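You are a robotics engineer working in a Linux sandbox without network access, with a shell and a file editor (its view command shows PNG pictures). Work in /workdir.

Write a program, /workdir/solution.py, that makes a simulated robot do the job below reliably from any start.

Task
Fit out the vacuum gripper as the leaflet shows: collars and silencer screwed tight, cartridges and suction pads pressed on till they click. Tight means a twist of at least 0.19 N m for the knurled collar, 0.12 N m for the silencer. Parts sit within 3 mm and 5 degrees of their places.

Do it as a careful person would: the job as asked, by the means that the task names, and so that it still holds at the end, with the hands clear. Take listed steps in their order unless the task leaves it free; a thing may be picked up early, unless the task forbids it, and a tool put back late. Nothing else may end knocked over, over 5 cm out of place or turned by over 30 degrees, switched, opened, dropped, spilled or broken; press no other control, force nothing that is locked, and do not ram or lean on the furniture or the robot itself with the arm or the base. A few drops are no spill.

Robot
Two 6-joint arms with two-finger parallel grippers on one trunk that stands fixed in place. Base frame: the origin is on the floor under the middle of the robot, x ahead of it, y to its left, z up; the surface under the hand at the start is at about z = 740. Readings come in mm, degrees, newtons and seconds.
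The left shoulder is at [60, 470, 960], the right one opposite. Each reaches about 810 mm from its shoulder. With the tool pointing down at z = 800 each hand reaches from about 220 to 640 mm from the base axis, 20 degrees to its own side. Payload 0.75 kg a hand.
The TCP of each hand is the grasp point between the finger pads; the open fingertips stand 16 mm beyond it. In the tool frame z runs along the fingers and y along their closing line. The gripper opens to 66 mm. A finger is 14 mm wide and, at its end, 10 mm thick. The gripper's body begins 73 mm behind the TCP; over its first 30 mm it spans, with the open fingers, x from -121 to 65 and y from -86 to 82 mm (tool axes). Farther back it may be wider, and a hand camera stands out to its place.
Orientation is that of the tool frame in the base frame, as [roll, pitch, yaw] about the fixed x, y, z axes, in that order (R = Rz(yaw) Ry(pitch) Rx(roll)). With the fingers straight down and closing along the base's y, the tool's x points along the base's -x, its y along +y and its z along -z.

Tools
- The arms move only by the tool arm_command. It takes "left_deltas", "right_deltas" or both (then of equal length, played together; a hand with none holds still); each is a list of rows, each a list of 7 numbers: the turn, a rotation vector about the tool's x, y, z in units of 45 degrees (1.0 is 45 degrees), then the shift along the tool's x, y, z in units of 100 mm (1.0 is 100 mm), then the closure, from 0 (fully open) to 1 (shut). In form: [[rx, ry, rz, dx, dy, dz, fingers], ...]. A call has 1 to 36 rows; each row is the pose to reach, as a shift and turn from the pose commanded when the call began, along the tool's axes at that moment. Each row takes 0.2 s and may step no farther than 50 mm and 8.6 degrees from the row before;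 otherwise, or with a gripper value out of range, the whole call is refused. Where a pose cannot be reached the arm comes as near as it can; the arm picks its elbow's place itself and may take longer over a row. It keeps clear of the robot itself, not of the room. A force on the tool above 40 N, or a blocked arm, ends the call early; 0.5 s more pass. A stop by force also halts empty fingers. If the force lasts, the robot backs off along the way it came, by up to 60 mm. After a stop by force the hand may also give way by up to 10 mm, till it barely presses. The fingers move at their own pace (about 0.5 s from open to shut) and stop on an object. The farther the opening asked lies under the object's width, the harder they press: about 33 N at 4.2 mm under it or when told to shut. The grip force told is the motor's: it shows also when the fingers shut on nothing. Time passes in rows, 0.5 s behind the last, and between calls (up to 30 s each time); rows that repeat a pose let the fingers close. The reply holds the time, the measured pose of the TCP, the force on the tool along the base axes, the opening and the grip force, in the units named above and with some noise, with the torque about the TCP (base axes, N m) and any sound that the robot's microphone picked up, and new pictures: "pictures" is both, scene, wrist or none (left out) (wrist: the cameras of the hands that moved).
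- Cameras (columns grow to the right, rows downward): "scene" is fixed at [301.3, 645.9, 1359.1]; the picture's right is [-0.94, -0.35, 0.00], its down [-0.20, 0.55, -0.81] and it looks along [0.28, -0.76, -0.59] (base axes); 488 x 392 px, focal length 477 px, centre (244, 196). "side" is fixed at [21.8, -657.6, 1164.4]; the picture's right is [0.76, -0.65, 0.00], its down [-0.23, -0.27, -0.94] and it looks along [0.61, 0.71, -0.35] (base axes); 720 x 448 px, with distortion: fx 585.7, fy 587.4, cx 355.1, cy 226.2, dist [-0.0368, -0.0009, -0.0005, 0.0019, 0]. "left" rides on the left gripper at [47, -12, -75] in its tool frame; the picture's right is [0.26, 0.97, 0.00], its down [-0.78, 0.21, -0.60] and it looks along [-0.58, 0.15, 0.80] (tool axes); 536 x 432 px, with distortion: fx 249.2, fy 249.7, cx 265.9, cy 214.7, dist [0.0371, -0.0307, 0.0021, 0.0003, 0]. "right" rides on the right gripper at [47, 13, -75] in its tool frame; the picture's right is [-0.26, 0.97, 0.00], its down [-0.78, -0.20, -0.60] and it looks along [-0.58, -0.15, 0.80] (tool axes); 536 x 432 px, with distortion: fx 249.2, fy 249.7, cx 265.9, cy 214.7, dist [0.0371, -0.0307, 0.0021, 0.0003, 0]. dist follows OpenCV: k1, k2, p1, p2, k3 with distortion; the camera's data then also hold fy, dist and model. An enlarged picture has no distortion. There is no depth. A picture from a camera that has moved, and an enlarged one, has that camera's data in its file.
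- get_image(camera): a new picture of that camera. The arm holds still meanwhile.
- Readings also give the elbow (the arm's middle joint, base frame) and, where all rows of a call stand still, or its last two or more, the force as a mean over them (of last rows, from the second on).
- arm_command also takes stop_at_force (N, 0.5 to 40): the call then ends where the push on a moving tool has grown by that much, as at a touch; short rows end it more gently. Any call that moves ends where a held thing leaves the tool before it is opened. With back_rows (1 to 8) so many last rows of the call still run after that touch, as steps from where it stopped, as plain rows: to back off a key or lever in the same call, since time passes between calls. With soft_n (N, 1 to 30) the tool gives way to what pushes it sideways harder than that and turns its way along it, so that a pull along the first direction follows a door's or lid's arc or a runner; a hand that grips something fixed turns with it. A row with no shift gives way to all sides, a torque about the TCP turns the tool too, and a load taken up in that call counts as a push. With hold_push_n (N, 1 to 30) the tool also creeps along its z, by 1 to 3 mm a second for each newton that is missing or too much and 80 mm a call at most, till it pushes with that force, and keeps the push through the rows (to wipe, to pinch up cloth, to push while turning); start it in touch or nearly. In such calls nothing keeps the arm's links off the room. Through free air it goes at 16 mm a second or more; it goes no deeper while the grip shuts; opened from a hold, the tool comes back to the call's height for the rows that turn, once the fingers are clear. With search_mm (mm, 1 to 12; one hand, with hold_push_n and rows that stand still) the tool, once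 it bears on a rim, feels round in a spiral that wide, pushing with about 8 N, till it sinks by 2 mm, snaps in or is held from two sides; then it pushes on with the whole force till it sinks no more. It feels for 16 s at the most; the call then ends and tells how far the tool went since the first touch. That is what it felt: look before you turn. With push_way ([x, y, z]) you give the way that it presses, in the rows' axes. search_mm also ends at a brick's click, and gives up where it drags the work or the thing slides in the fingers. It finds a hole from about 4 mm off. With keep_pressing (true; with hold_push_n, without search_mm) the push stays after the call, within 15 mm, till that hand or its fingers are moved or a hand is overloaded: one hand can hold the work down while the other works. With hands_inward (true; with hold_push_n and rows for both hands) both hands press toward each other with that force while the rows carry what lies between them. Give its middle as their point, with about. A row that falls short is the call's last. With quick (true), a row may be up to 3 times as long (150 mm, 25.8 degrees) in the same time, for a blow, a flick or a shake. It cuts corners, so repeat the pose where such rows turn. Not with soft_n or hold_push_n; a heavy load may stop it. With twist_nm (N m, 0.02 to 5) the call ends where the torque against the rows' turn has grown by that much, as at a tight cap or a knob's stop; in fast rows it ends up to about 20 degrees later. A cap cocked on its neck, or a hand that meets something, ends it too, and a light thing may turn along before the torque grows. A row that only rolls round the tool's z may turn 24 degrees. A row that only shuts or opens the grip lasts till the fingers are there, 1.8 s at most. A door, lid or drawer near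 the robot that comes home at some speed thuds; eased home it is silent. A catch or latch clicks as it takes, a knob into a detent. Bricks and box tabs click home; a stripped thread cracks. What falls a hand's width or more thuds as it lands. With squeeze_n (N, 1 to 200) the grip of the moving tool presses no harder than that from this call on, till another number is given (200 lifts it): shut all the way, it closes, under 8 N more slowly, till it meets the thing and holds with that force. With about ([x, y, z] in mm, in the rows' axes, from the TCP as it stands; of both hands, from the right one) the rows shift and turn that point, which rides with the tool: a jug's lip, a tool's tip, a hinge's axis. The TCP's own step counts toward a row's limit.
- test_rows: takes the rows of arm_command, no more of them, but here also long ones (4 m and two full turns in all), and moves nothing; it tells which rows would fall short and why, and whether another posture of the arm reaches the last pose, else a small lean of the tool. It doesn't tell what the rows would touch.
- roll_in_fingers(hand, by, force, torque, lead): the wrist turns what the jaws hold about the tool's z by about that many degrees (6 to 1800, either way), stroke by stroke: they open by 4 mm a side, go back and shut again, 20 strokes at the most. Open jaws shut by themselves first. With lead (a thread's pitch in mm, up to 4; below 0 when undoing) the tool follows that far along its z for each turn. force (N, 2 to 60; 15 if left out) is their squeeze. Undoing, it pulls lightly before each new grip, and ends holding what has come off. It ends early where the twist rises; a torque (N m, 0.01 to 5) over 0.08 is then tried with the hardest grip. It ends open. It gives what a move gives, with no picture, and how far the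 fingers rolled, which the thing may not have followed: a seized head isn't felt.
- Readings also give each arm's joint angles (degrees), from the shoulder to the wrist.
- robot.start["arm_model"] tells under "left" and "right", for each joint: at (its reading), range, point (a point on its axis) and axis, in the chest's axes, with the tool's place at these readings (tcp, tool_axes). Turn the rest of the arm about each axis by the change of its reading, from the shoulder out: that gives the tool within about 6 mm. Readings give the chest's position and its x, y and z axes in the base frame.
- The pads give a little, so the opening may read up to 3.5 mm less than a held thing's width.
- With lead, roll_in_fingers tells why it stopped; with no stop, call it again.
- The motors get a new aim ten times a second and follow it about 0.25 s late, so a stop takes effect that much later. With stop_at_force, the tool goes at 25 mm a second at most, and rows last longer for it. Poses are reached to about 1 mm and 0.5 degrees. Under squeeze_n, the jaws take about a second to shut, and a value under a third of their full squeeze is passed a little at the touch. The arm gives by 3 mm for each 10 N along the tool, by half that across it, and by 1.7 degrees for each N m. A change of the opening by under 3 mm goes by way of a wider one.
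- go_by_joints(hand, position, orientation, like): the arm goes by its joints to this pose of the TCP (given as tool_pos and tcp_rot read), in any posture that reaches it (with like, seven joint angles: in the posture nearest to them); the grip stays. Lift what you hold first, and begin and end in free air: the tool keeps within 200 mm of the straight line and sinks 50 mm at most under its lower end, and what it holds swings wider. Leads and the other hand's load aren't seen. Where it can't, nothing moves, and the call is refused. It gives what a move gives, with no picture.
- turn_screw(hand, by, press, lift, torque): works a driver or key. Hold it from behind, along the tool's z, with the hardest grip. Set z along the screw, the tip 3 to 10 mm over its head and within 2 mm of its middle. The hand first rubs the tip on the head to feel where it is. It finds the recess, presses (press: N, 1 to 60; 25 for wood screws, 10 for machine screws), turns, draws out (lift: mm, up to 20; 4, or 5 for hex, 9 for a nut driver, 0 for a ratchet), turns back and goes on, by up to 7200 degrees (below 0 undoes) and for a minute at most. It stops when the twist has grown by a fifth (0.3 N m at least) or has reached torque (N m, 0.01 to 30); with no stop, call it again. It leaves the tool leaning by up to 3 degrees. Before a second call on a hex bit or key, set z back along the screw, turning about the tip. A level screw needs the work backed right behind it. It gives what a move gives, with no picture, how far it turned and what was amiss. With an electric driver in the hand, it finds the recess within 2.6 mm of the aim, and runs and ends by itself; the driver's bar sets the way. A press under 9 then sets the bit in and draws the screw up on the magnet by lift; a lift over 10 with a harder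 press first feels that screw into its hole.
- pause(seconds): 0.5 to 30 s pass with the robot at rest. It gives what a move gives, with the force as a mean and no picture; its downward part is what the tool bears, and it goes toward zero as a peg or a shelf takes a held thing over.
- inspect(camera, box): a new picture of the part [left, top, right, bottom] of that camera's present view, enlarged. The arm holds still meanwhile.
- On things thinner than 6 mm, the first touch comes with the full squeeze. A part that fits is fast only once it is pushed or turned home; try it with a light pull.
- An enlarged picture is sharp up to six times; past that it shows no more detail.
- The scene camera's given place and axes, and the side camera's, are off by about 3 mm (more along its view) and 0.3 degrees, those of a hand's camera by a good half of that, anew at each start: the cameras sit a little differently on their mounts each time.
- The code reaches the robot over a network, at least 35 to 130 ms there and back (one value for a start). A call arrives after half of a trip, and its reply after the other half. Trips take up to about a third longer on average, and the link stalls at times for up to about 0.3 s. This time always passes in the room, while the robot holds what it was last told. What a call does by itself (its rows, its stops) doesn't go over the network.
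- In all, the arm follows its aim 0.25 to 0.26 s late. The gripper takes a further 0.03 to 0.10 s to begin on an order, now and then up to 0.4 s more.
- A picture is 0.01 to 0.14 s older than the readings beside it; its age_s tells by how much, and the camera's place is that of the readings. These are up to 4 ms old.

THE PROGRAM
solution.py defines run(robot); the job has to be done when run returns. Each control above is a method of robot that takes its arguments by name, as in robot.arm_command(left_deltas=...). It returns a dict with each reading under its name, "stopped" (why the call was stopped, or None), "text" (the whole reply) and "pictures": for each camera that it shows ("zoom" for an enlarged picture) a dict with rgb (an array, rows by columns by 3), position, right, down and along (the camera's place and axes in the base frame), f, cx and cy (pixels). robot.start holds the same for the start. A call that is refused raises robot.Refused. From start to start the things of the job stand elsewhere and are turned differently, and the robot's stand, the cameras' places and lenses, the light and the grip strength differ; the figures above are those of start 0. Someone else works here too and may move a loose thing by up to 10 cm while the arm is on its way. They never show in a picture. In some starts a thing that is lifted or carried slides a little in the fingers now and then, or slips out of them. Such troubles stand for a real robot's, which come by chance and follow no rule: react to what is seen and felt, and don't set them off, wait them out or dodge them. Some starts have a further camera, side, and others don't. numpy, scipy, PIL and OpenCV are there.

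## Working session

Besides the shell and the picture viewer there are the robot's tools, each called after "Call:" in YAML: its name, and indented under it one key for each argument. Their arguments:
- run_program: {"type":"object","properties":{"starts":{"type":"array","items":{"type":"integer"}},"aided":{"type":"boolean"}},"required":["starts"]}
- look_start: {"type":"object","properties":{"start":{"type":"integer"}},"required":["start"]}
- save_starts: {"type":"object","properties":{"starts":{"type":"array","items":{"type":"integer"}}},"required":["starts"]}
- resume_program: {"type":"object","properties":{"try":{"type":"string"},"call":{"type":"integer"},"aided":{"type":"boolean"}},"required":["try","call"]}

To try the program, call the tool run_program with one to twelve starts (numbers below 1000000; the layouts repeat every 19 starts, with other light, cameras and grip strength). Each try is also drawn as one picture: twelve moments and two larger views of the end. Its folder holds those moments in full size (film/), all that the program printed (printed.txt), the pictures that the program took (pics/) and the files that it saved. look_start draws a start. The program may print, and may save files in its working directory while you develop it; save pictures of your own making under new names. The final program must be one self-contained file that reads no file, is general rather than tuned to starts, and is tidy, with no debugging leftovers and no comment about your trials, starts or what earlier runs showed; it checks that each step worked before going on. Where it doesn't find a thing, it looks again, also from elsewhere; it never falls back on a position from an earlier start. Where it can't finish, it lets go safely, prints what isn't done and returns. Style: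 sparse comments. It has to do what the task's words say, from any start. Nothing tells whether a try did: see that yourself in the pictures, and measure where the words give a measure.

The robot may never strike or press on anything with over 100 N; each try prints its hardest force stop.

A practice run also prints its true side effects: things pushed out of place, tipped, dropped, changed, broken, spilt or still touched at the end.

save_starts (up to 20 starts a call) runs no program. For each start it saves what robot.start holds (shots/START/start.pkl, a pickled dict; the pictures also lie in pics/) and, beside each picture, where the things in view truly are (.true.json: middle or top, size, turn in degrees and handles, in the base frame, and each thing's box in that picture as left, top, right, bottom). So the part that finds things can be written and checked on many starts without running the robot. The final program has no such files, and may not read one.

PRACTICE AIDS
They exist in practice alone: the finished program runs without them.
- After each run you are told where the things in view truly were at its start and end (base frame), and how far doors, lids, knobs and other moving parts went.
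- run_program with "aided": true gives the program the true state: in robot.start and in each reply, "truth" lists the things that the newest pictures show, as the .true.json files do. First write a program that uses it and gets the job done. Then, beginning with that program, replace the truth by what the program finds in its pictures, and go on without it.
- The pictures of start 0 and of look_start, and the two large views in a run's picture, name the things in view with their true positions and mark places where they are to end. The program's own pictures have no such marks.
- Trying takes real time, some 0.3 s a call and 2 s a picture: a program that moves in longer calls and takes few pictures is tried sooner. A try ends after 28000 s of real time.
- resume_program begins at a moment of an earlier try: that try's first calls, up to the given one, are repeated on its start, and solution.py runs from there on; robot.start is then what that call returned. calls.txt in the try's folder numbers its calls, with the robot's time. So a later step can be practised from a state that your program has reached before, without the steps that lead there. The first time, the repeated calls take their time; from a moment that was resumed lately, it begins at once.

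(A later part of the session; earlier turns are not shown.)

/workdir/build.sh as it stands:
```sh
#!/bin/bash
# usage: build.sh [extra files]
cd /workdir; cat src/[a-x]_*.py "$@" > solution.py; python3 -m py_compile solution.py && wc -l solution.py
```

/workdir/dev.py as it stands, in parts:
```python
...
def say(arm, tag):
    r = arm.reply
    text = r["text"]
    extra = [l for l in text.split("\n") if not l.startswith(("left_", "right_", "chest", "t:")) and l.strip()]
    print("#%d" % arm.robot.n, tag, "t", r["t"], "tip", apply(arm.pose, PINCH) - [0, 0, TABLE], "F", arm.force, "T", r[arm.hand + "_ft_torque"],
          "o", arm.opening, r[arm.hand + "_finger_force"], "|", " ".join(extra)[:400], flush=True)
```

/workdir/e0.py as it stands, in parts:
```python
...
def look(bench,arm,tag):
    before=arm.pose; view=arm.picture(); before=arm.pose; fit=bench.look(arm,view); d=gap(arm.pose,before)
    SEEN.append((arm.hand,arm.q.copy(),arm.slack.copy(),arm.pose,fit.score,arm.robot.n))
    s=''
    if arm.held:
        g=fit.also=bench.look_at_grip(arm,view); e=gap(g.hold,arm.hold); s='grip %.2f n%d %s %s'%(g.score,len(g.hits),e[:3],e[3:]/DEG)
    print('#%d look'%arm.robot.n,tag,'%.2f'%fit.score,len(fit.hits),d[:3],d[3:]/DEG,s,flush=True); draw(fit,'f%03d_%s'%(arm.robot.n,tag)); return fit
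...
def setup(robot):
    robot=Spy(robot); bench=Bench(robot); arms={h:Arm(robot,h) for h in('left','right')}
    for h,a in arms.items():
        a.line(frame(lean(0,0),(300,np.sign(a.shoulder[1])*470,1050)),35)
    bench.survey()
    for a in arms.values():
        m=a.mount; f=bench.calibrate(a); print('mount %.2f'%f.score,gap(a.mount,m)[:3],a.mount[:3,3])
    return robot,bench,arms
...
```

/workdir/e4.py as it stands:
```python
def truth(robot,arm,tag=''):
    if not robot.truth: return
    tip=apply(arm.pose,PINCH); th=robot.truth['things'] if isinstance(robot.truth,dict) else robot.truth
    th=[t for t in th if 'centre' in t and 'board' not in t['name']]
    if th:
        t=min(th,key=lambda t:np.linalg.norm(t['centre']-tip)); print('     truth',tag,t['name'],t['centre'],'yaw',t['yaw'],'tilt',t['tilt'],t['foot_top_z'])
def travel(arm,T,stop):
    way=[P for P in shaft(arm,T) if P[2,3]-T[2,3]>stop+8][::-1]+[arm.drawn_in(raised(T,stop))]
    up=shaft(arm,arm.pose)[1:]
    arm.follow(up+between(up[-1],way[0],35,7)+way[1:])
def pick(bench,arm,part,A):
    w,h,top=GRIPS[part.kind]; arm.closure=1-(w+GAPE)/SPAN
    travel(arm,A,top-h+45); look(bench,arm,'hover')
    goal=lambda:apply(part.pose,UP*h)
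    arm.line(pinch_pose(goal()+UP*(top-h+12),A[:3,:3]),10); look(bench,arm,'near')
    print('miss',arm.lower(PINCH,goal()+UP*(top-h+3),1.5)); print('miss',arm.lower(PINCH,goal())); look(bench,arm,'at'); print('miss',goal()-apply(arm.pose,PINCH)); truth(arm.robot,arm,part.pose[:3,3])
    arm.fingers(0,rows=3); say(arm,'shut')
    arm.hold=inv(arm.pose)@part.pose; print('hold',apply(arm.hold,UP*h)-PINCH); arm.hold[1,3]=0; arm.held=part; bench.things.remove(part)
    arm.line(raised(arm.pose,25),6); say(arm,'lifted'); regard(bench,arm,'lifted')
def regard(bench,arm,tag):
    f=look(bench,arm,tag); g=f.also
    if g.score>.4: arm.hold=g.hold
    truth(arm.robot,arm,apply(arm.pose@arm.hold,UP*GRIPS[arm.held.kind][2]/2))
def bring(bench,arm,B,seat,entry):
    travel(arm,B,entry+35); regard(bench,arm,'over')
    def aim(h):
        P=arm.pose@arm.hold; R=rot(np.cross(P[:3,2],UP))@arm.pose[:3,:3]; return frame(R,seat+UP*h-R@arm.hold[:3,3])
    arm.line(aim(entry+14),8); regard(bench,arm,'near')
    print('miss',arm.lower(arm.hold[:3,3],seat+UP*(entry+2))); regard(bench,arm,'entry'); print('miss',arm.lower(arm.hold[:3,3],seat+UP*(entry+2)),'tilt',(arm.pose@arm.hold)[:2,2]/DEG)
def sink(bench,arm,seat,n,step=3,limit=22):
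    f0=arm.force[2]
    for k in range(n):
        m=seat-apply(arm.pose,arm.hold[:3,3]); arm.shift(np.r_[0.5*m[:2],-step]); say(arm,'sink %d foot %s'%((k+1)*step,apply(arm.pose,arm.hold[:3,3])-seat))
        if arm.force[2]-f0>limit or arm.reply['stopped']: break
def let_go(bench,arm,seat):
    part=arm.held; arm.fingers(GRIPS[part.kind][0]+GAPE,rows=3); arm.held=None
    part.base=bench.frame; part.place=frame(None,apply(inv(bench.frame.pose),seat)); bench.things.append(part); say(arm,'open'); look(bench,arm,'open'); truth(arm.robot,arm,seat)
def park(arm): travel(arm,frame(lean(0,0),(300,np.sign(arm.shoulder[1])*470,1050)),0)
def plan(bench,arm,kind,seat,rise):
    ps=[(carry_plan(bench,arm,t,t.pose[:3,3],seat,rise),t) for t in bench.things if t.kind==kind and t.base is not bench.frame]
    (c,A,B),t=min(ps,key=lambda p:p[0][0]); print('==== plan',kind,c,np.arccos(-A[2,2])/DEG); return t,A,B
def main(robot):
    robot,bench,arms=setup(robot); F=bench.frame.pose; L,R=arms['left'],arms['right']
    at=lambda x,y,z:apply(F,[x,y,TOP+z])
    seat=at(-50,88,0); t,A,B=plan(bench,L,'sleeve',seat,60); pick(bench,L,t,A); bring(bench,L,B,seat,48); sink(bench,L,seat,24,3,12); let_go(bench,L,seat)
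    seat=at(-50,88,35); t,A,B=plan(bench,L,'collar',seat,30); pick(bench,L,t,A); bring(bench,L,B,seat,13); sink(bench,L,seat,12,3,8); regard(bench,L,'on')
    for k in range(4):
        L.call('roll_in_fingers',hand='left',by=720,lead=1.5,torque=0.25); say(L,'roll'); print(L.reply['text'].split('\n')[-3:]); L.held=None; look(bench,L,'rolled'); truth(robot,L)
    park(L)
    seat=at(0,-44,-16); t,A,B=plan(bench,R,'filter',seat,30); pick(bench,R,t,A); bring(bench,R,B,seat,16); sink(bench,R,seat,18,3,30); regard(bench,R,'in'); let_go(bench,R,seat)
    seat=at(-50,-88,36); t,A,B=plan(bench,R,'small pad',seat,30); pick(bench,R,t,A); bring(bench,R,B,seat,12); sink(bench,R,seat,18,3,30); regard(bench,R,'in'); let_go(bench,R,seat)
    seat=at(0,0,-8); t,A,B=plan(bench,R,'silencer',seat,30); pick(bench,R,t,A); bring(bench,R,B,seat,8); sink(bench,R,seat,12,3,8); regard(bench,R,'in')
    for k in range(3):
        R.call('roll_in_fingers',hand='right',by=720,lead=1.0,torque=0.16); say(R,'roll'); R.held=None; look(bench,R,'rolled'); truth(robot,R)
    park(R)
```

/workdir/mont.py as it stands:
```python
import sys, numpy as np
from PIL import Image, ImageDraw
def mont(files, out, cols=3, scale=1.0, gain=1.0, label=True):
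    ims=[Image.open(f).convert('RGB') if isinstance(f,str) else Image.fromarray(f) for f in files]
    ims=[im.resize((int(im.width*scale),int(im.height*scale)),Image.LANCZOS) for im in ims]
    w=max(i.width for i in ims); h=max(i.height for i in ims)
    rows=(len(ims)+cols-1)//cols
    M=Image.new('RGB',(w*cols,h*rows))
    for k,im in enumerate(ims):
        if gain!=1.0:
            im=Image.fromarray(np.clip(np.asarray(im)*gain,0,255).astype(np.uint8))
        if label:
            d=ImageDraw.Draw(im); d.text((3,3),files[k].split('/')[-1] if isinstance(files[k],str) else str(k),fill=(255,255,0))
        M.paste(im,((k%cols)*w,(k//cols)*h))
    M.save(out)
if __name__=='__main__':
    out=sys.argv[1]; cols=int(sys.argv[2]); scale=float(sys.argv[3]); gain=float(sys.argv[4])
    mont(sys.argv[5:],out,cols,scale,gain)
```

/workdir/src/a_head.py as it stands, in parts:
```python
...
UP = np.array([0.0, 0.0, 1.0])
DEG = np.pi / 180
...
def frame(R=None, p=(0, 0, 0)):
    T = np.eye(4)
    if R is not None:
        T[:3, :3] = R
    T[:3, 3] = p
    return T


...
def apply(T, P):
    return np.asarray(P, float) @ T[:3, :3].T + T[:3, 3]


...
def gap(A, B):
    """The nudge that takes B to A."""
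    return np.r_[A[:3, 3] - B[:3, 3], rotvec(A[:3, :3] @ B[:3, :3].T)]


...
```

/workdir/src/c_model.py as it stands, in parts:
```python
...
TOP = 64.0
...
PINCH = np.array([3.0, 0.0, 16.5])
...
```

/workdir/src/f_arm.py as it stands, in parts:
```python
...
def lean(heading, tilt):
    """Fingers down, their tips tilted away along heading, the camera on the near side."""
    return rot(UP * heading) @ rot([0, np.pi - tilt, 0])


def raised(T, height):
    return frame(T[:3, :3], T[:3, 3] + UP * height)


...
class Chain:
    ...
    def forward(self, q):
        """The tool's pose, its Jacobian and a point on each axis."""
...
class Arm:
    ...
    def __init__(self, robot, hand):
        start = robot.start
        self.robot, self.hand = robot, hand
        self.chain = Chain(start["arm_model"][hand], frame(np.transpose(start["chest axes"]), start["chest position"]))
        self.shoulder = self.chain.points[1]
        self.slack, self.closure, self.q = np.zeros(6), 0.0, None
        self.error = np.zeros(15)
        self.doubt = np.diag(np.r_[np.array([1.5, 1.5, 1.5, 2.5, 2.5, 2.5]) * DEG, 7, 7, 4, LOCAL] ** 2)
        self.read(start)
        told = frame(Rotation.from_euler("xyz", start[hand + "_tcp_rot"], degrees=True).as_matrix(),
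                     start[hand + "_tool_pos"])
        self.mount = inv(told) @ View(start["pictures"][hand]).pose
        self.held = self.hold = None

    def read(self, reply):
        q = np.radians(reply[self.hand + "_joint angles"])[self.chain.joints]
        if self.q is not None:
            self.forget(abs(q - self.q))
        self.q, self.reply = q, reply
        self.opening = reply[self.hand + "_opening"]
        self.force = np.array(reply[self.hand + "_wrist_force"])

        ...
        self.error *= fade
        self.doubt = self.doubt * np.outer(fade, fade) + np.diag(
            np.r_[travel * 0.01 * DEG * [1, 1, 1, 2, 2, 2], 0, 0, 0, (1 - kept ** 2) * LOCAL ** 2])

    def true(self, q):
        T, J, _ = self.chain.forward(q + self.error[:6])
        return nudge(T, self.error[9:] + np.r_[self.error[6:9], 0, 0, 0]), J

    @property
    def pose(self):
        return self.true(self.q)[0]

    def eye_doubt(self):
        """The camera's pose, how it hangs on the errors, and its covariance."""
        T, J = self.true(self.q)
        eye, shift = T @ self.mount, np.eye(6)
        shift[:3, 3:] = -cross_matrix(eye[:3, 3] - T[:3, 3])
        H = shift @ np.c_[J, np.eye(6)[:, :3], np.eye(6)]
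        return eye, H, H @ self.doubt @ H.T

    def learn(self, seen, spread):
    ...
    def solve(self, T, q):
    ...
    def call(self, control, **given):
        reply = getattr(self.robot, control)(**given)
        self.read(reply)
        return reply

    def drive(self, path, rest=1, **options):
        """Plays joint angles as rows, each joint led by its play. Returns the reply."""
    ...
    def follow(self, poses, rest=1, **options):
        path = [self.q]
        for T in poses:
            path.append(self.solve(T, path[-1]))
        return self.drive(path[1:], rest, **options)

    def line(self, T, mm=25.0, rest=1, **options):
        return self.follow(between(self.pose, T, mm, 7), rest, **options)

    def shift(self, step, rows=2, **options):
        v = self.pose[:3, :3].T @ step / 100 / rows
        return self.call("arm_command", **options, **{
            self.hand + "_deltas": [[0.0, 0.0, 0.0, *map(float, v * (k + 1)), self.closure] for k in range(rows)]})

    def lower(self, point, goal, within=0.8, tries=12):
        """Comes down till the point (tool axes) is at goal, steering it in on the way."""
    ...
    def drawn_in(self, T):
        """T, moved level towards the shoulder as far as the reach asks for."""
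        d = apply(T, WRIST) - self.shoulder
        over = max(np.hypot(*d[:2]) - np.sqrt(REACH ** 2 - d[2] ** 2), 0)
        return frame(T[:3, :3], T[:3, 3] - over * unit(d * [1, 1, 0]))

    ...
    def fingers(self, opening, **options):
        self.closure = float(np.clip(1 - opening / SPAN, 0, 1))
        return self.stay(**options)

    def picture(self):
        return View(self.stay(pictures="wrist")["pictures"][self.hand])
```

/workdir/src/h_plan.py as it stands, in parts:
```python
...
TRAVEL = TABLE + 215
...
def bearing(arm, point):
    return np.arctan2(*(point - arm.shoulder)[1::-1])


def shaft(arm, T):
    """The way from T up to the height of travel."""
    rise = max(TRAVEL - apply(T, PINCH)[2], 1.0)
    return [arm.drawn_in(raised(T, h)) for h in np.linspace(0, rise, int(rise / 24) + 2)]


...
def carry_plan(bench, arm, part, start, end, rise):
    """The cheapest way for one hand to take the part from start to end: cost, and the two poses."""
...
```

View /workdir/v/a.png

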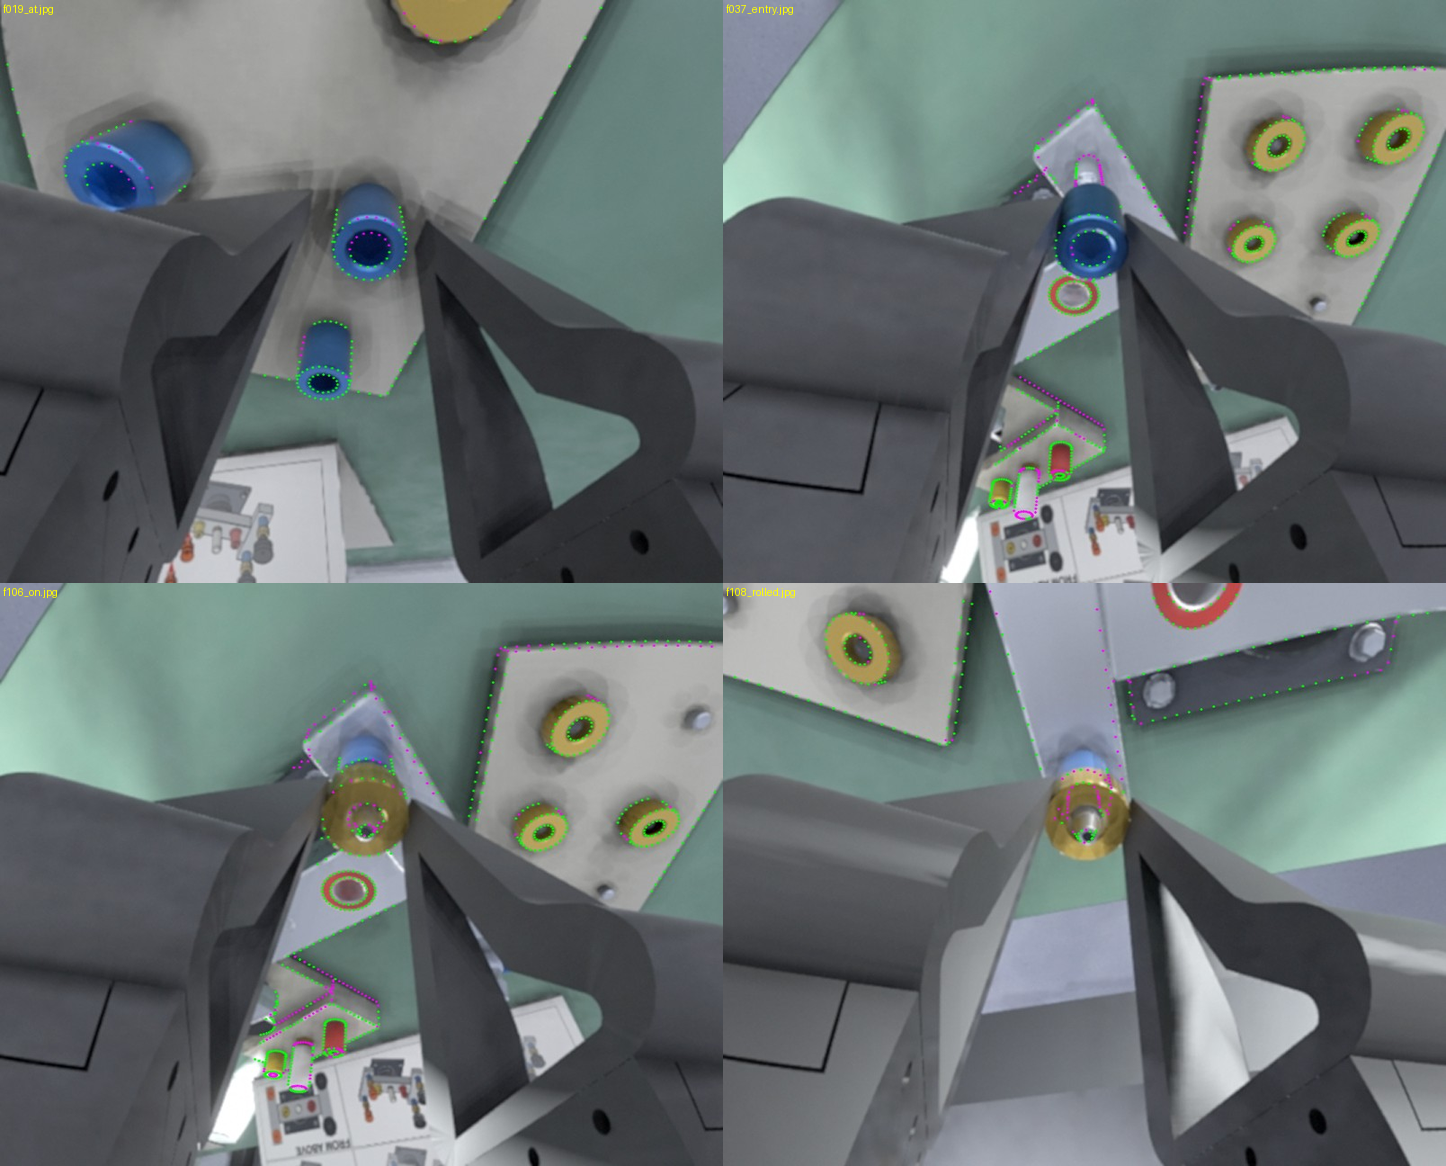

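```bash
cd /workdir && python3 - <<'E'
p='src/f_arm.py'; s=open(p).read()
s=s.replace('''    def shift(self''','''    def swing(self, T):
        """Joint angles on the way to T, every joint turning evenly."""
        q = self.solve(T, self.q * [1, 1, 1, 0, 1, 0])
        d = gap(T, self.pose)
        n = int(max(np.linalg.norm(d[:3]) / 35, abs(q - self.q).max() / (6 * DEG))) + 2
        return self.drive(np.linspace(self.q, q, n)[1:])

    def shift(self''',1)
open(p,'w').write(s)
s=open('e4.py').read()
s=s[:s.index('def main')]
a=s.index('def travel'); b=s.index('def pick')
s=s[:a]+'''def travel(arm,T,stop):
    way=[P for P in shaft(arm,T) if P[2,3]-T[2,3]>stop+8][::-1]+[arm.drawn_in(raised(T,stop))]
    if apply(arm.pose,PINCH)[2]<TRAVEL-15: arm.follow(shaft(arm,arm.pose)[1:],0)
    arm.swing(way[0])
    if way[1:]: arm.follow(way[1:])
'''+s[b:]
open('e4.py','w').write(s)
E
cat > e5.py <<'E'
def roll(arm,deg,step=22,dz=0,**o):
    n=int(abs(deg)/step)+1
    return arm.call('arm_command',**{arm.hand+'_deltas':[[0,0,float(deg*(k+1)/n/45),0,0,float(dz*(k+1)/n/100),arm.closure] for k in range(n)]},**o)
def tz(arm): return arm.pose[:3,2]@arm.reply[arm.hand+'_ft_torque']
def screw(bench,arm,part,seat,z0,pinch,width,tilt,half,n,squeeze=8,pitch=1.5):
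    AX=np.array([0,0,16.5]); c=seat+UP*(z0+pinch); R=lean(bearing(arm,c),tilt*DEG); T=frame(R,c-R@AX)
    arm.fingers(width+12); arm.line(raised(T,25),8); look(bench,arm,'pre'); arm.line(raised(T,10),8); print('miss',arm.lower(AX,c+UP*3)); look(bench,arm,'pre'); print('miss',arm.lower(AX,c),'axis',arm.pose[:2,2]/DEG)
    mid=arm.q[5]; sgn=np.sign(arm.chain.forward(arm.q)[1][3:,5]@arm.pose[:3,2]); z=z0
    for k in range(n):
        roll(arm,-half-sgn*(arm.q[5]-mid)/DEG); print('  miss',arm.lower(AX,seat+UP*(z+pinch),1.2,3)); arm.fingers(0,squeeze_n=squeeze,rows=2); say(arm,'grip'); q0=arm.q[5]
        r=roll(arm,2*half,15,twist_nm=0.1); turned=sgn*(arm.q[5]-q0)/DEG; say(arm,'stroke %d turned %.0f tz %.2f %s'%(k,turned,tz(arm),r['stopped'])); z=max(z-turned/360*pitch,0)
        if r['stopped']: break
        arm.fingers(width+12); arm.picture(); truth(arm.robot,arm)
    arm.fingers(width+12); arm.picture(); truth(arm.robot,arm)
    for sq in(8,15,200):
        roll(arm,-25-sgn*(arm.q[5]-mid)/DEG); print('  miss',arm.lower(AX,seat+UP*(pinch),1.2,3)); arm.fingers(0,squeeze_n=sq,rows=3); say(arm,'grip'); q0=arm.q[5]
        for k in range(14):
            r=roll(arm,4,2.1); say(arm,'  sq %d cmd %d turned %.1f tz %.2f'%(sq,4*k+4,sgn*(arm.q[5]-q0)/DEG,tz(arm)))
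        arm.fingers(width+12); arm.picture(); truth(arm.robot,arm)
    roll(arm,-sgn*(arm.q[5]-mid)/DEG)
def main(robot):
    robot,bench,arms=setup(robot); F=bench.frame.pose; L,R=arms['left'],arms['right']
    at=lambda x,y,z:apply(F,[x,y,TOP+z])
    if F[1,3]>70 or F[0,3]<385:
        seat=at(-50,88,0); t,A,B=plan(bench,L,'sleeve',seat,60); pick(bench,L,t,A); bring(bench,L,B,seat,48); L.shift(-UP*38,6); sink(bench,L,seat,6,3,6); let_go(bench,L,seat)
        seat=at(-50,88,31); t,A,B=plan(bench,L,'collar',seat,30); pick(bench,L,t,A); bring(bench,L,B,seat,17); L.shift(-UP*12,4); sink(bench,L,seat,6,2,4); let_go(bench,L,at(-50,88,27))
        screw(bench,L,t,at(-50,88,22),9,3,25,12 if F[1,3]>70 else 0,80 if F[1,3]>70 else 140,18)
        park(L)
    else:
        seat=at(0,-44,-16); t,A,B=plan(bench,R,'filter',seat,30); pick(bench,R,t,A); bring(bench,R,B,seat,16); sink(bench,R,seat,18,3,30); regard(bench,R,'in'); let_go(bench,R,seat)
        seat=at(-50,-88,36); t,A,B=plan(bench,R,'small pad',seat,30); pick(bench,R,t,A); bring(bench,R,B,seat,12); sink(bench,R,seat,18,3,30); regard(bench,R,'in'); let_go(bench,R,seat)
        seat=at(0,0,-8); t,A,B=plan(bench,R,'silencer',seat,30); pick(bench,R,t,A); bring(bench,R,B,seat,8); sink(bench,R,seat,12,2,4); regard(bench,R,'in'); let_go(bench,R,seat+UP*3)
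        screw(bench,R,t,seat,5,40,20,0,140,12)
        park(R)
E
./build.sh dev.py e0.py e4.py e5.py
```

```text
1013 solution.py
```

Call:
run_program:
  starts: [1,7,12]
  aided: true

```text
start 1: the program ran to its end; ended at 26 s after 8 calls; force stops 0; side effects: none; picture: runs/010_start1/film.png
truly, at the start (base frame, mm): spacer sleeve middle [592.0, 151.0, 765.0], turned 58.0 degrees; spacer sleeve middle [560.0, 100.0, 765.0], turned 58.0 degrees; spacer sleeve middle [544.0, 180.0, 765.0], turned 58.0 degrees; spacer sleeve middle [512.0, 129.0, 765.0], turned 58.0 degrees; knurled collar middle [497.0, 210.0, 760.0], turned 58.0 degrees; large suction pad middle [494.0, -101.0, 772.0], turned 100.0 degrees; knurled collar middle [465.0, 159.0, 760.0], turned 58.0 degrees; large suction pad middle [434.0, -185.0, 772.0], turned 100.0 degrees; knurled collar middle [449.0, 240.0, 760.0], turned 58.0 degrees; small suction pad middle [507.0, -172.0, 772.0], turned 100.0 degrees; knurled collar middle [417.0, 189.0, 760.0], turned 58.0 degrees; small suction pad middle [421.0, -114.0, 772.0], turned 100.0 degrees; silencer middle [583.0, -122.0, 784.0], turned 100.0 degrees; ejector cartridge middle [575.0, -75.0, 771.0], turned 100.0 degrees; filter cartridge middle [591.0, -169.0, 768.0], turned 100.0 degrees; pad board middle [504.0, -136.0, 753.0], turned -80.0 degrees
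truly, at the end (base frame, mm): spacer sleeve middle [592.0, 151.0, 765.0], turned 58.0 degrees; spacer sleeve middle [560.0, 100.0, 765.0], turned 58.0 degrees; spacer sleeve middle [544.0, 180.0, 765.0], turned 58.0 degrees; spacer sleeve middle [512.0, 129.0, 765.0], turned 58.0 degrees; knurled collar middle [497.0, 210.0, 760.0], turned 58.0 degrees; large suction pad middle [494.0, -101.0, 772.0], turned 100.0 degrees; knurled collar middle [465.0, 159.0, 760.0], turned 58.0 degrees; large suction pad middle [434.0, -185.0, 772.0], turned 100.0 degrees; knurled collar middle [449.0, 240.0, 760.0], turned 58.0 degrees; small suction pad middle [507.0, -172.0, 772.0], turned 100.0 degrees; knurled collar middle [417.0, 189.0, 760.0], turned 58.0 degrees; small suction pad middle [421.0, -114.0, 772.0], turned 100.0 degrees; silencer middle [583.0, -122.0, 784.0], turned 100.0 degrees; ejector cartridge middle [575.0, -75.0, 771.0], turned 100.0 degrees; filter cartridge middle [591.0, -169.0, 768.0], turned 100.0 degrees; pad board middle [504.0, -136.0, 753.0], turned -80.0 degrees
truly, parts that move: brown mailer left inner wall turns from 90 (shut) to 0 (open) degrees: -0 at the start, -0 to -0 on the way, -0 at the end
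^^^^^^^^^^^^^^^^^
  File "solution.py", line 682, in follow
    path.append(self.solve(T, path[-1]))
                ~~~~~~~~~~^^^^^^^^^^^^^
  File "solution.py", line 648, in solve
    raise Trouble("the %s hand cannot reach there" % self.hand)
<run_path>.Trouble: the right hand cannot reach there

start 7: the program ran to its end; ended at 197 s after 154 calls; force stops 0; side effects: none; picture: runs/010_start7/film.png
truly, at the start (base frame, mm): spacer sleeve middle [515.0, 130.0, 765.0], turned 61.0 degrees; spacer sleeve middle [486.0, 78.0, 765.0], turned 61.0 degrees; spacer sleeve middle [466.0, 157.0, 765.0], turned 61.0 degrees; spacer sleeve middle [437.0, 105.0, 765.0], turned 61.0 degrees; knurled collar middle [417.0, 184.0, 760.0], turned 61.0 degrees; large suction pad middle [429.0, -185.0, 772.0], turned 107.0 degrees; knurled collar middle [388.0, 132.0, 760.0], turned 61.0 degrees; large suction pad middle [379.0, -276.0, 772.0], turned 107.0 degrees; knurled collar middle [368.0, 212.0, 760.0], turned 61.0 degrees; small suction pad middle [450.0, -254.0, 772.0], turned 107.0 degrees; knurled collar middle [339.0, 159.0, 760.0], turned 61.0 degrees; small suction pad middle [358.0, -207.0, 772.0], turned 107.0 degrees; silencer middle [519.0, -195.0, 784.0], turned 107.0 degrees; ejector cartridge middle [505.0, -149.0, 771.0], turned 107.0 degrees; filter cartridge middle [534.0, -241.0, 768.0], turned 107.0 degrees; sleeve board middle [427.0, 145.0, 750.0], turned -119.0 degrees
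truly, at the end (base frame, mm): spacer sleeve middle [515.0, 130.0, 765.0], turned 61.0 degrees; spacer sleeve middle [486.0, 78.0, 765.0], turned 61.0 degrees; spacer sleeve middle [310.0, 58.0, 815.0], turned 45.0 degrees; spacer sleeve middle [437.0, 105.0, 765.0], turned 61.0 degrees; knurled collar middle [417.0, 184.0, 760.0], turned 61.0 degrees; large suction pad middle [429.0, -185.0, 772.0], turned 107.0 degrees; knurled collar middle [388.0, 132.0, 760.0], turned 61.0 degrees; large suction pad middle [379.0, -276.0, 772.0], turned 107.0 degrees; knurled collar middle [368.0, 211.0, 760.0], turned 61.0 degrees; small suction pad middle [450.0, -254.0, 772.0], turned 107.0 degrees; knurled collar middle [347.0, 150.0, 764.0], turned 69.0 degrees; small suction pad middle [358.0, -207.0, 772.0], turned 107.0 degrees; silencer middle [519.0, -195.0, 784.0], turned 107.0 degrees; ejector cartridge middle [505.0, -149.0, 771.0], turned 107.0 degrees; filter cartridge middle [534.0, -241.0, 768.0], turned 107.0 degrees; brown mailer left inner wall middle [331.0, -537.0, 741.0], turned to -0.0 degrees (shut 90.0, open 0.0)
truly, parts that move: brown mailer left inner wall turns from 90 (shut) to 0 (open) degrees: -0 at the start, -0 to -0 on the way, -0 at the end

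start 12: the program ran to its end; ended at 238 s after 181 calls; force stops 0; side effects: none; picture: runs/010_start12/film.png
truly, at the start (base frame, mm): spacer sleeve middle [546.0, 281.0, 765.0], turned 69.0 degrees; spacer sleeve middle [525.0, 225.0, 765.0], turned 69.0 degrees; spacer sleeve middle [493.0, 301.0, 765.0], turned 69.0 degrees; spacer sleeve middle [472.0, 244.0, 765.0], turned 69.0 degrees; knurled collar middle [441.0, 320.0, 760.0], turned 69.0 degrees; large suction pad middle [514.0, -95.0, 772.0], turned 67.0 degrees; knurled collar middle [420.0, 264.0, 760.0], turned 69.0 degrees; large suction pad middle [418.0, -133.0, 772.0], turned 67.0 degrees; knurled collar middle [388.0, 340.0, 760.0], turned 69.0 degrees; small suction pad middle [486.0, -162.0, 772.0], turned 67.0 degrees; knurled collar middle [367.0, 284.0, 760.0], turned 69.0 degrees; small suction pad middle [445.0, -67.0, 772.0], turned 67.0 degrees; silencer middle [577.0, -161.0, 784.0], turned 67.0 degrees; ejector cartridge middle [596.0, -116.0, 771.0], turned 67.0 degrees; filter cartridge middle [559.0, -205.0, 768.0], turned 67.0 degrees; sleeve board middle [457.0, 282.0, 750.0], turned -111.0 degrees
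truly, at the end (base frame, mm): spacer sleeve middle [360.0, 208.0, 815.0], turned -2.0 degrees; spacer sleeve middle [525.0, 225.0, 765.0], turned 69.0 degrees; spacer sleeve middle [493.0, 301.0, 765.0], turned 69.0 degrees; spacer sleeve middle [472.0, 245.0, 765.0], turned 69.0 degrees; knurled collar middle [441.0, 320.0, 760.0], turned 69.0 degrees; large suction pad middle [514.0, -95.0, 772.0], turned 67.0 degrees; knurled collar middle [420.0, 264.0, 760.0], turned 69.0 degrees; large suction pad middle [418.0, -133.0, 772.0], turned 67.0 degrees; knurled collar middle [389.0, 341.0, 760.0], turned 76.0 degrees; small suction pad middle [486.0, -162.0, 772.0], turned 67.0 degrees; knurled collar middle [367.0, 284.0, 760.0], turned 69.0 degrees; small suction pad middle [445.0, -67.0, 772.0], turned 67.0 degrees; silencer middle [577.0, -161.0, 784.0], turned 67.0 degrees; ejector cartridge middle [596.0, -116.0, 771.0], turned 67.0 degrees; filter cartridge middle [559.0, -205.0, 768.0], turned 67.0 degrees; brown mailer left front ear middle [307.0, -465.0, 741.0], turned to -0.0 degrees (shut 90.0, open 0.0)
truly, parts that move: brown mailer left front ear turns from 90 (shut) to 0 (open) degrees: -0 at the start, -0 to -0 on the way, -0 at the end
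```

```bash
cd /workdir && for s in 7 12; do echo; sed -n '/plan collar/,$p' runs/010_start$s/out.txt | sed 's/left joints allow[^]]*]//' | cut -c1-200 | head -24; done; head -8 runs/010_start1/out.txt | cut -c1-200; cd runs; ls 010_start7/*.jpg 010_start12/*.jpg | tr '\n' ' '
```

```text
==== plan collar 0.8000000000000895 0.0
#43 look hover 0.67 571 [-0.48 -0.16 -1.07] [ 0.02 -0.1  -0.02] 
#45 look near 0.60 573 [-0.24  0.03 -0.06] [ 0.18 -0.04 -0.16] 
miss [ 0.66 -0.15 -0.17]
miss [ 0.52 -0.    2.59]
#54 look at 0.63 490 [ 0.35 -0.1   0.46] [ 0.07 -0.08  0.06] 
miss [0.27 0.1  2.12]
     truth [337.76 159.94 754.  ] knurled collar [339.0, 159.0, 760.0] yaw 61.0 tilt 0 [754.0, 766.0]
#55 shut t 83.1 tip [338.19 159.46  17.24] F [-2.4  2.5  1.4] T [0.01, 0.01, 0.04] o 22.2 32.8 | 
hold [ 0.66  0.01 -1.75]
#56 lifted t 84.8 tip [340.79 157.35  47.03] F [-0.2 -0.7 -4.2] T [-0.12, -0.1, 0.06] o 22.2 32.7 | 
#57 look lifted 0.47 480 [ 0.39  0.03 -0.56] [ 0.29 -0.04  0.08] grip 0.56 n33 [-0.81  0.06 -0.41] [ 0.12 -1.36  0.  ]
     truth [341.7  156.98 790.03] knurled collar [342.0, 157.0, 790.0] yaw 62.0 tilt 1 [784.0, 797.0]
#61 look over 0.67 612 [0.64 0.64 2.97] [-0.33  0.32 -0.06] grip 0.00 n0 [-2.38  0.09 -0.85] [-0.36  3.66  0.  ]
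     truth [313.77  64.12 897.9 ] spacer sleeve [310.0, 58.0, 815.0] yaw 45.0 tilt 0 [804.0, 826.0]
#63 look near 0.66 593 [-0.73 -0.51 -0.14] [0.08 0.11 0.3 ] grip 0.22 n13 [-0.18 -0.1   0.05] [-0.37  0.49  0.  ]
     truth [306.46  55.67 872.21] spacer sleeve [310.0, 58.0, 815.0] yaw 45.0 tilt 0 [804.0, 826.0]
miss [ 0.2  -0.7   1.64]
#67 look entry 0.63 567 [-0.06  0.33  0.89] [-0.34  0.05 -0.35] grip 0.00 n0 [-2.45 -0.09 -0.84] [-0.46  3.87  0.  ]
     truth [309.08  59.7  859.23] spacer sleeve [310.0, 58.0, 815.0] yaw 45.0 tilt 0 [804.0, 826.0]
miss [ 0.07 -0.59  1.14] tilt [0.09 0.48]
#72 sink 2 foot [ 0.44  0.45 17.85] t 103.4 tip [309.66  59.24 115.69] F [-7.3 11.2 22. ] T [0.37, 0.32, 0.02] o 0.2 24.4 | 
#73 sink 4 foot [ 0.34  0.61 17.36] t 104.4 tip [309.56  59.4  115.21] F [-7.7 12.6 24.9] T [0.43, 0.34, 0.05] o 0.2 23.7 | 
#74 open t 105.9 tip [326.37  68.77 116.39] F [-3.  13.9 26. ] T [0.2, 0.72, -0.31] o 38.2 0.1 | 

==== plan collar 0.8000000000000895 0.0
#51 look hover 0.74 341 [ 0.47 -0.03  0.51] [-0.02  0.16 -0.1 ] 
#53 look near 0.74 329 [0.46 0.29 0.57] [-0.06 -0.08  0.08] 
miss [-0.32 -0.22 -1.01]
miss [ 0.09  0.3  -0.17]
#59 look at 0.72 314 [-0.46 -0.02 -0.33] [-0.02  0.11 -0.05] 
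miss [0.65 0.38 0.15]
     truth [388.48 341.51 754.  ] knurled collar [388.0, 340.0, 760.0] yaw 69.0 tilt 0 [754.0, 766.0]
#60 shut t 89.2 tip [387.25 341.8   18.54] F [-0.1 -0.7  4.4] T [0.1, 0.1, -0.01] o 24.2 23.1 | 
hold [-1.25  0.18 -0.47]
#61 lifted t 90.9 tip [390.19 340.85  47.26] F [ 1.3 -1.  -4.6] T [-0.04, -0.07, -0.01] o 24.2 23.1 | 
#62 look lifted 0.72 271 [ 0.12 -0.1  -0.2 ] [0.03 0.03 0.07] grip 0.69 n37 [0.48 0.09 0.37] [ 0.08 -0.29 -0.  ]
     truth [391.3  340.45 788.78] knurled collar [391.0, 339.0, 789.0] yaw 69.0 tilt 0 [783.0, 795.0]
#66 look over 0.71 893 [-0.45 -0.53 -0.22] [-0.06 -0.05 -0.1 ] grip 0.00 n1 [-2.28  0.03 -1.3 ] [0.34 3.6  0.  ]
     truth [362.07 209.51 895.04] spacer sleeve [360.0, 209.0, 815.0] yaw 50.0 tilt 0 [804.0, 826.0]
#68 look near 0.67 908 [ 0.24  0.28 -0.63] [ 0.05 -0.08  0.06] grip 0.00 n1 [-2.11 -0.22 -0.35] [-1.02  3.33  0.  ]
     truth [359.8  210.22 870.91] spacer sleeve [360.0, 209.0, 815.0] yaw 50.0 tilt 0 [804.0, 826.0]
miss [ 0.11 -0.63  2.71]
#77 look entry 0.63 894 [ 0.4  -0.72  0.42] [-0.05 -0.23 -0.03] grip 0.17 n17 [2.11 0.02 0.73] [-0.21 -1.76 -0.  ]
     truth [360.14 209.57 857.7 ] spacer sleeve [360.0, 209.0, 815.0] yaw 50.0 tilt 0 [804.0, 826.0]
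miss [-0.37  0.1   2.3 ] tilt [ 0.09 -0.19]
#79 sink 2 foot [ 2.35 -1.85 12.52] t 110.4 tip [361.45 208.29 112.43] F [-2.   2.4 16.7] T [0.19, 0.31, 0.04] o 0.0 18.0 | 
#80 sink 4 foot [ 2.6  -2.06 12.59] t 111.3 tip [361.67 208.1  112.49] F [-3.7  3.5 19.3] T [0.21, 0.31, 0.02] o 0.0 18.1 | 
#81 open t 113.7 tip [361.53 208.22 113.19] F [-1.4  1.5 -0.7] T [-0.1, -0.14, -0.02] o 39.0 0.1 | 
mount 0.78 [-3.24 -1.32  2.96] [ 43.78 -13.18 -73.56]
mount 0.79 [-2.64  0.86  1.13] [ 45.34  11.95 -73.05]
==== plan filter 11.887557031182382 6.000000000000086
#8 look hover 0.61 239 [4.2  1.98 0.75] [ 3.93 -2.56 -1.58] 
Traceback (most recent call last):
  File "solution.py", line 933, in run
    try: main(robot)
         ~~~~^^^^^^^
010_start12/f008_hover.jpg 010_start12/f010_near.jpg 010_start12/f016_at.jpg 010_start12/f019_lifted.jpg 010_start12/f023_over.jpg 010_start12/f025_near.jpg 010_start12/f038_entry.jpg 010_start12/f047_open.jpg 010_start12/f051_hover.jpg 010_start12/f053_near.jpg 010_start12/f059_at.jpg 010_start12/f062_lifted.jpg 010_start12/f066_over.jpg 010_start12/f068_near.jpg 010_start12/f077_entry.jpg 010_start12/f082_open.jpg 010_start12/f085_pre.jpg 010_start12/f099_pre.jpg 010_start7/f008_hover.jpg 010_start7/f010_near.jpg 010_start7/f016_at.jpg 010_start7/f019_lifted.jpg 010_start7/f023_over.jpg 010_start7/f025_near.jpg 010_start7/f030_entry.jpg 010_start7/f039_open.jpg 010_start7/f043_hover.jpg 010_start7/f045_near.jpg 010_start7/f054_at.jpg 010_start7/f057_lifted.jpg 010_start7/f061_over.jpg 010_start7/f063_near.jpg 010_start7/f067_entry.jpg 010_start7/f075_open.jpg 010_start7/f078_pre.jpg 010_start7/f085_pre.jpg 
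```

```bash
cd /workdir && cat > showlog.py <<'E'
import pickle,sys,numpy as np
np.set_printoptions(precision=3, suppress=True, linewidth=200)
am,LOG,_,_=pickle.load(open('runs/%s/log.pkl'%sys.argv[1],'rb'))
h=sys.argv[2]
for n,name,k,r in LOG:
    if int(sys.argv[3])<=n<=int(sys.argv[4]):
        rows=k.get(h+'_deltas',[]); o={a:b for a,b in k.items() if 'deltas' not in a}
        extra=[l for l in r['text'].split('\n') if not l.startswith(('left_','right_','chest','t:')) and 'joints allow' not in l and l.strip()]
        print(n,name,len(rows),np.array(rows[-1]) if rows else '',o,'| t',r.get('t'),r.get(h+'_tool_pos'),r.get(h+'_wrist_force'),r.get(h+'_opening'),r.get(h+'_finger_force'),r.get('stopped'),extra)
E
python3 showlog.py 010_start7 left 55 61; python3 showlog.py 010_start12 left 60 66; cd runs; python3 ../mont.py ../v/a.png 2 0.7 1.0 010_start7/f054_at.jpg 010_start7/f057_lifted.jpg 010_start12/f059_at.jpg 010_start12/f062_lifted.jpg
```

```text
55 arm_command 3 [0. 0. 0. 0. 0. 0. 1.] {} | t 83.1 [339.9, 153.6, 771.5] [-2.4, 2.5, 1.4] 22.2 32.8 None []
56 arm_command 6 [-0.002 -0.048 -0.003 -0.096  0.013 -0.41   1.   ] {} | t 84.8 [343.4, 151.2, 801.7] [-0.2, -0.7, -4.2] 22.2 32.7 None []
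57 arm_command 1 [0. 0. 0. 0. 0. 0. 1.] {'pictures': 'wrist'} | t 85.6 [343.5, 151.0, 802.0] [0.3, -0.8, -3.8] 22.2 33.4 None []
58 arm_command 8 [-0.006  0.    -0.018 -0.074  0.055 -1.682  1.   ] {} | t 87.8 [347.1, 148.3, 924.5] [0.3, -0.9, 1.6] 0.2 23.7 stopped in row 8 (left hand): the held thing left the tool; the commanded pose is now the measured one ['stopped in row 8 (left hand): the held thing left the tool; the commanded pose is now the measured one']
59 arm_command 5 [ 0.021  0.047  0.241 -0.49  -0.933 -0.304  1.   ] {} | t 89.4 [309.2, 50.4, 949.6] [-4.3, 7.0, -1.5] 0.2 23.9 None []
60 arm_command 4 [-0.011 -0.036 -0.014  0.017  0.06   0.466  1.   ] {} | t 90.8 [316.2, 56.1, 907.1] [0.3, -1.1, 4.4] 0.2 23.8 None []
61 arm_command 1 [0. 0. 0. 0. 0. 0. 1.] {'pictures': 'wrist'} | t 91.6 [316.1, 56.2, 906.9] [0.0, 0.2, 2.0] 0.2 23.6 None []
60 arm_command 3 [0. 0. 0. 0. 0. 0. 1.] {} | t 89.2 [390.9, 337.3, 773.4] [-0.1, -0.7, 4.4] 24.2 23.1 None []
61 arm_command 6 [ 0.001 -0.048 -0.001 -0.096  0.    -0.387  1.   ] {} | t 90.9 [392.2, 337.7, 801.6] [1.3, -1.0, -4.6] 24.2 23.1 None []
62 arm_command 1 [0. 0. 0. 0. 0. 0. 1.] {'pictures': 'wrist'} | t 91.7 [393.2, 336.5, 803.3] [0.9, -0.7, -4.1] 24.2 23.5 None []
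63 arm_command 7 [-0.005 -0.    -0.007 -0.043  0.019 -1.682  1.   ] {} | t 93.8 [396.0, 337.0, 935.2] [0.9, 0.0, 2.9] 0.0 18.6 stopped in row 7 (left hand): the held thing left the tool; the commanded pose is now the measured one ['stopped in row 7 (left hand): the held thing left the tool; the commanded pose is now the measured one']
64 arm_command 5 [ 0.018  0.054  0.445 -0.141 -1.385 -0.238  1.   ] {} | t 95.3 [358.6, 203.5, 953.1] [-3.4, 2.3, -0.7] 0.0 18.1 None []
65 arm_command 4 [-0.006 -0.044 -0.021 -0.013  0.053  0.494  1.   ] {} | t 96.7 [363.7, 204.0, 909.8] [1.0, -1.1, 1.8] 0.0 17.9 None []
66 arm_command 1 [0. 0. 0. 0. 0. 0. 1.] {'pictures': 'wrist'} | t 97.4 [363.6, 204.1, 909.6] [1.0, -0.9, 2.1] 0.0 17.9 None []
```

View /workdir/v/a.png

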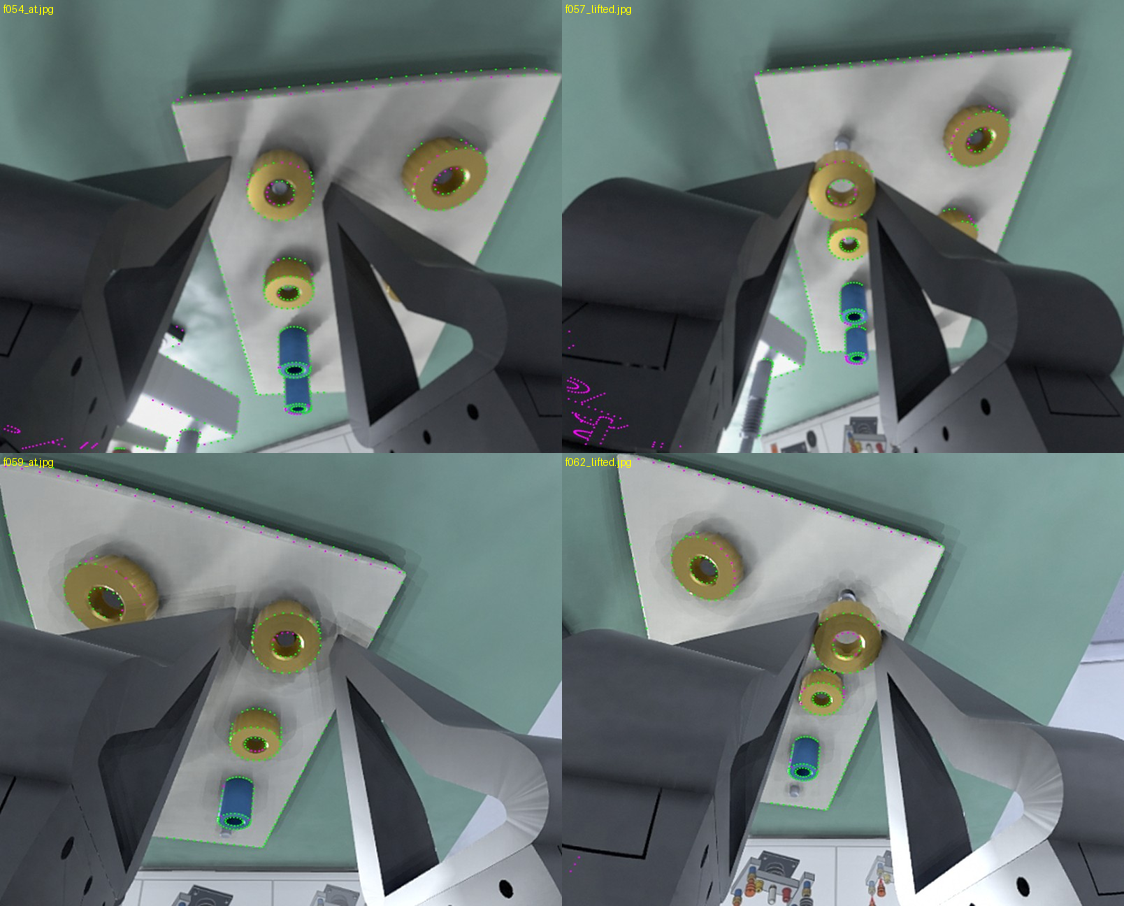

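```bash
cd /workdir && python3 - <<'E'
p='src/f_arm.py'; s=open(p).read()
s=s.replace("""        self.shoulder = self.chain.points[1]
""","")
s=s.replace("""    def eye_doubt(self):""","""    @property
    def shoulder(self):
        return self.chain.points[1] + self.error[6:9]

    def eye_doubt(self):""")
open(p,'w').write(s)
s=open('e4.py').read()
s=s.replace("""    travel(arm,A,top-h+45); look(bench,arm,'hover')
""","""    travel(arm,A,top-h+45); look(bench,arm,'hover')
    c,A,B=carry_plan(bench,arm,part,part.pose[:3,3],*part.goal); part.B=B; print('replan',c,np.arccos(-A[2,2])/DEG)
""")
s=s.replace("return t,A,B","t.goal=(seat,rise); return t,A,B")
s=s.replace("""    travel(arm,B,entry+35); regard""","""    B=arm.held.B; travel(arm,B,entry+35)
    if arm.opening<10: print('LOST'); arm.held=None; return False
    regard""")
s=s.replace("""'tilt',(arm.pose@arm.hold)[:2,2]/DEG)
""","""'tilt',(arm.pose@arm.hold)[:2,2]/DEG); return True
def fetch(bench,arm,kind,seat,entry,rise=30):
    while True:
        t,A,B=plan(bench,arm,kind,seat,rise); pick(bench,arm,t,A)
        if bring(bench,arm,B,seat,entry): return t
""")
open('e4.py','w').write(s)
s=open('e5.py').read()
import re
s=re.sub(r"t,A,B=plan\(bench,(\w),('[a-z ]+'),seat,(\d+)\); pick\(bench,\w,t,A\); bring\(bench,\w,B,seat,(\d+)\)",r"t=fetch(bench,\1,\2,seat,\4,\3)",s)
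open('e5.py','w').write(s)
E
./build.sh dev.py e0.py e4.py e5.py; tail -12 e5.py | cut -c1-150
```

```text
1023 solution.py
    at=lambda x,y,z:apply(F,[x,y,TOP+z])
    if F[1,3]>70 or F[0,3]<385:
        seat=at(-50,88,0); t=fetch(bench,L,'sleeve',seat,48,60); L.shift(-UP*38,6); sink(bench,L,seat,6,3,6); let_go(bench,L,seat)
        seat=at(-50,88,31); t=fetch(bench,L,'collar',seat,17,30); L.shift(-UP*12,4); sink(bench,L,seat,6,2,4); let_go(bench,L,at(-50,88,27))
        screw(bench,L,t,at(-50,88,22),9,3,25,12 if F[1,3]>70 else 0,80 if F[1,3]>70 else 140,18)
        park(L)
    else:
        seat=at(0,-44,-16); t=fetch(bench,R,'filter',seat,16,30); sink(bench,R,seat,18,3,30); regard(bench,R,'in'); let_go(bench,R,seat)
        seat=at(-50,-88,36); t=fetch(bench,R,'small pad',seat,12,30); sink(bench,R,seat,18,3,30); regard(bench,R,'in'); let_go(bench,R,seat)
        seat=at(0,0,-8); t=fetch(bench,R,'silencer',seat,8,30); sink(bench,R,seat,12,2,4); regard(bench,R,'in'); let_go(bench,R,seat+UP*3)
        screw(bench,R,t,seat,5,40,20,0,140,12)
        park(R)
```

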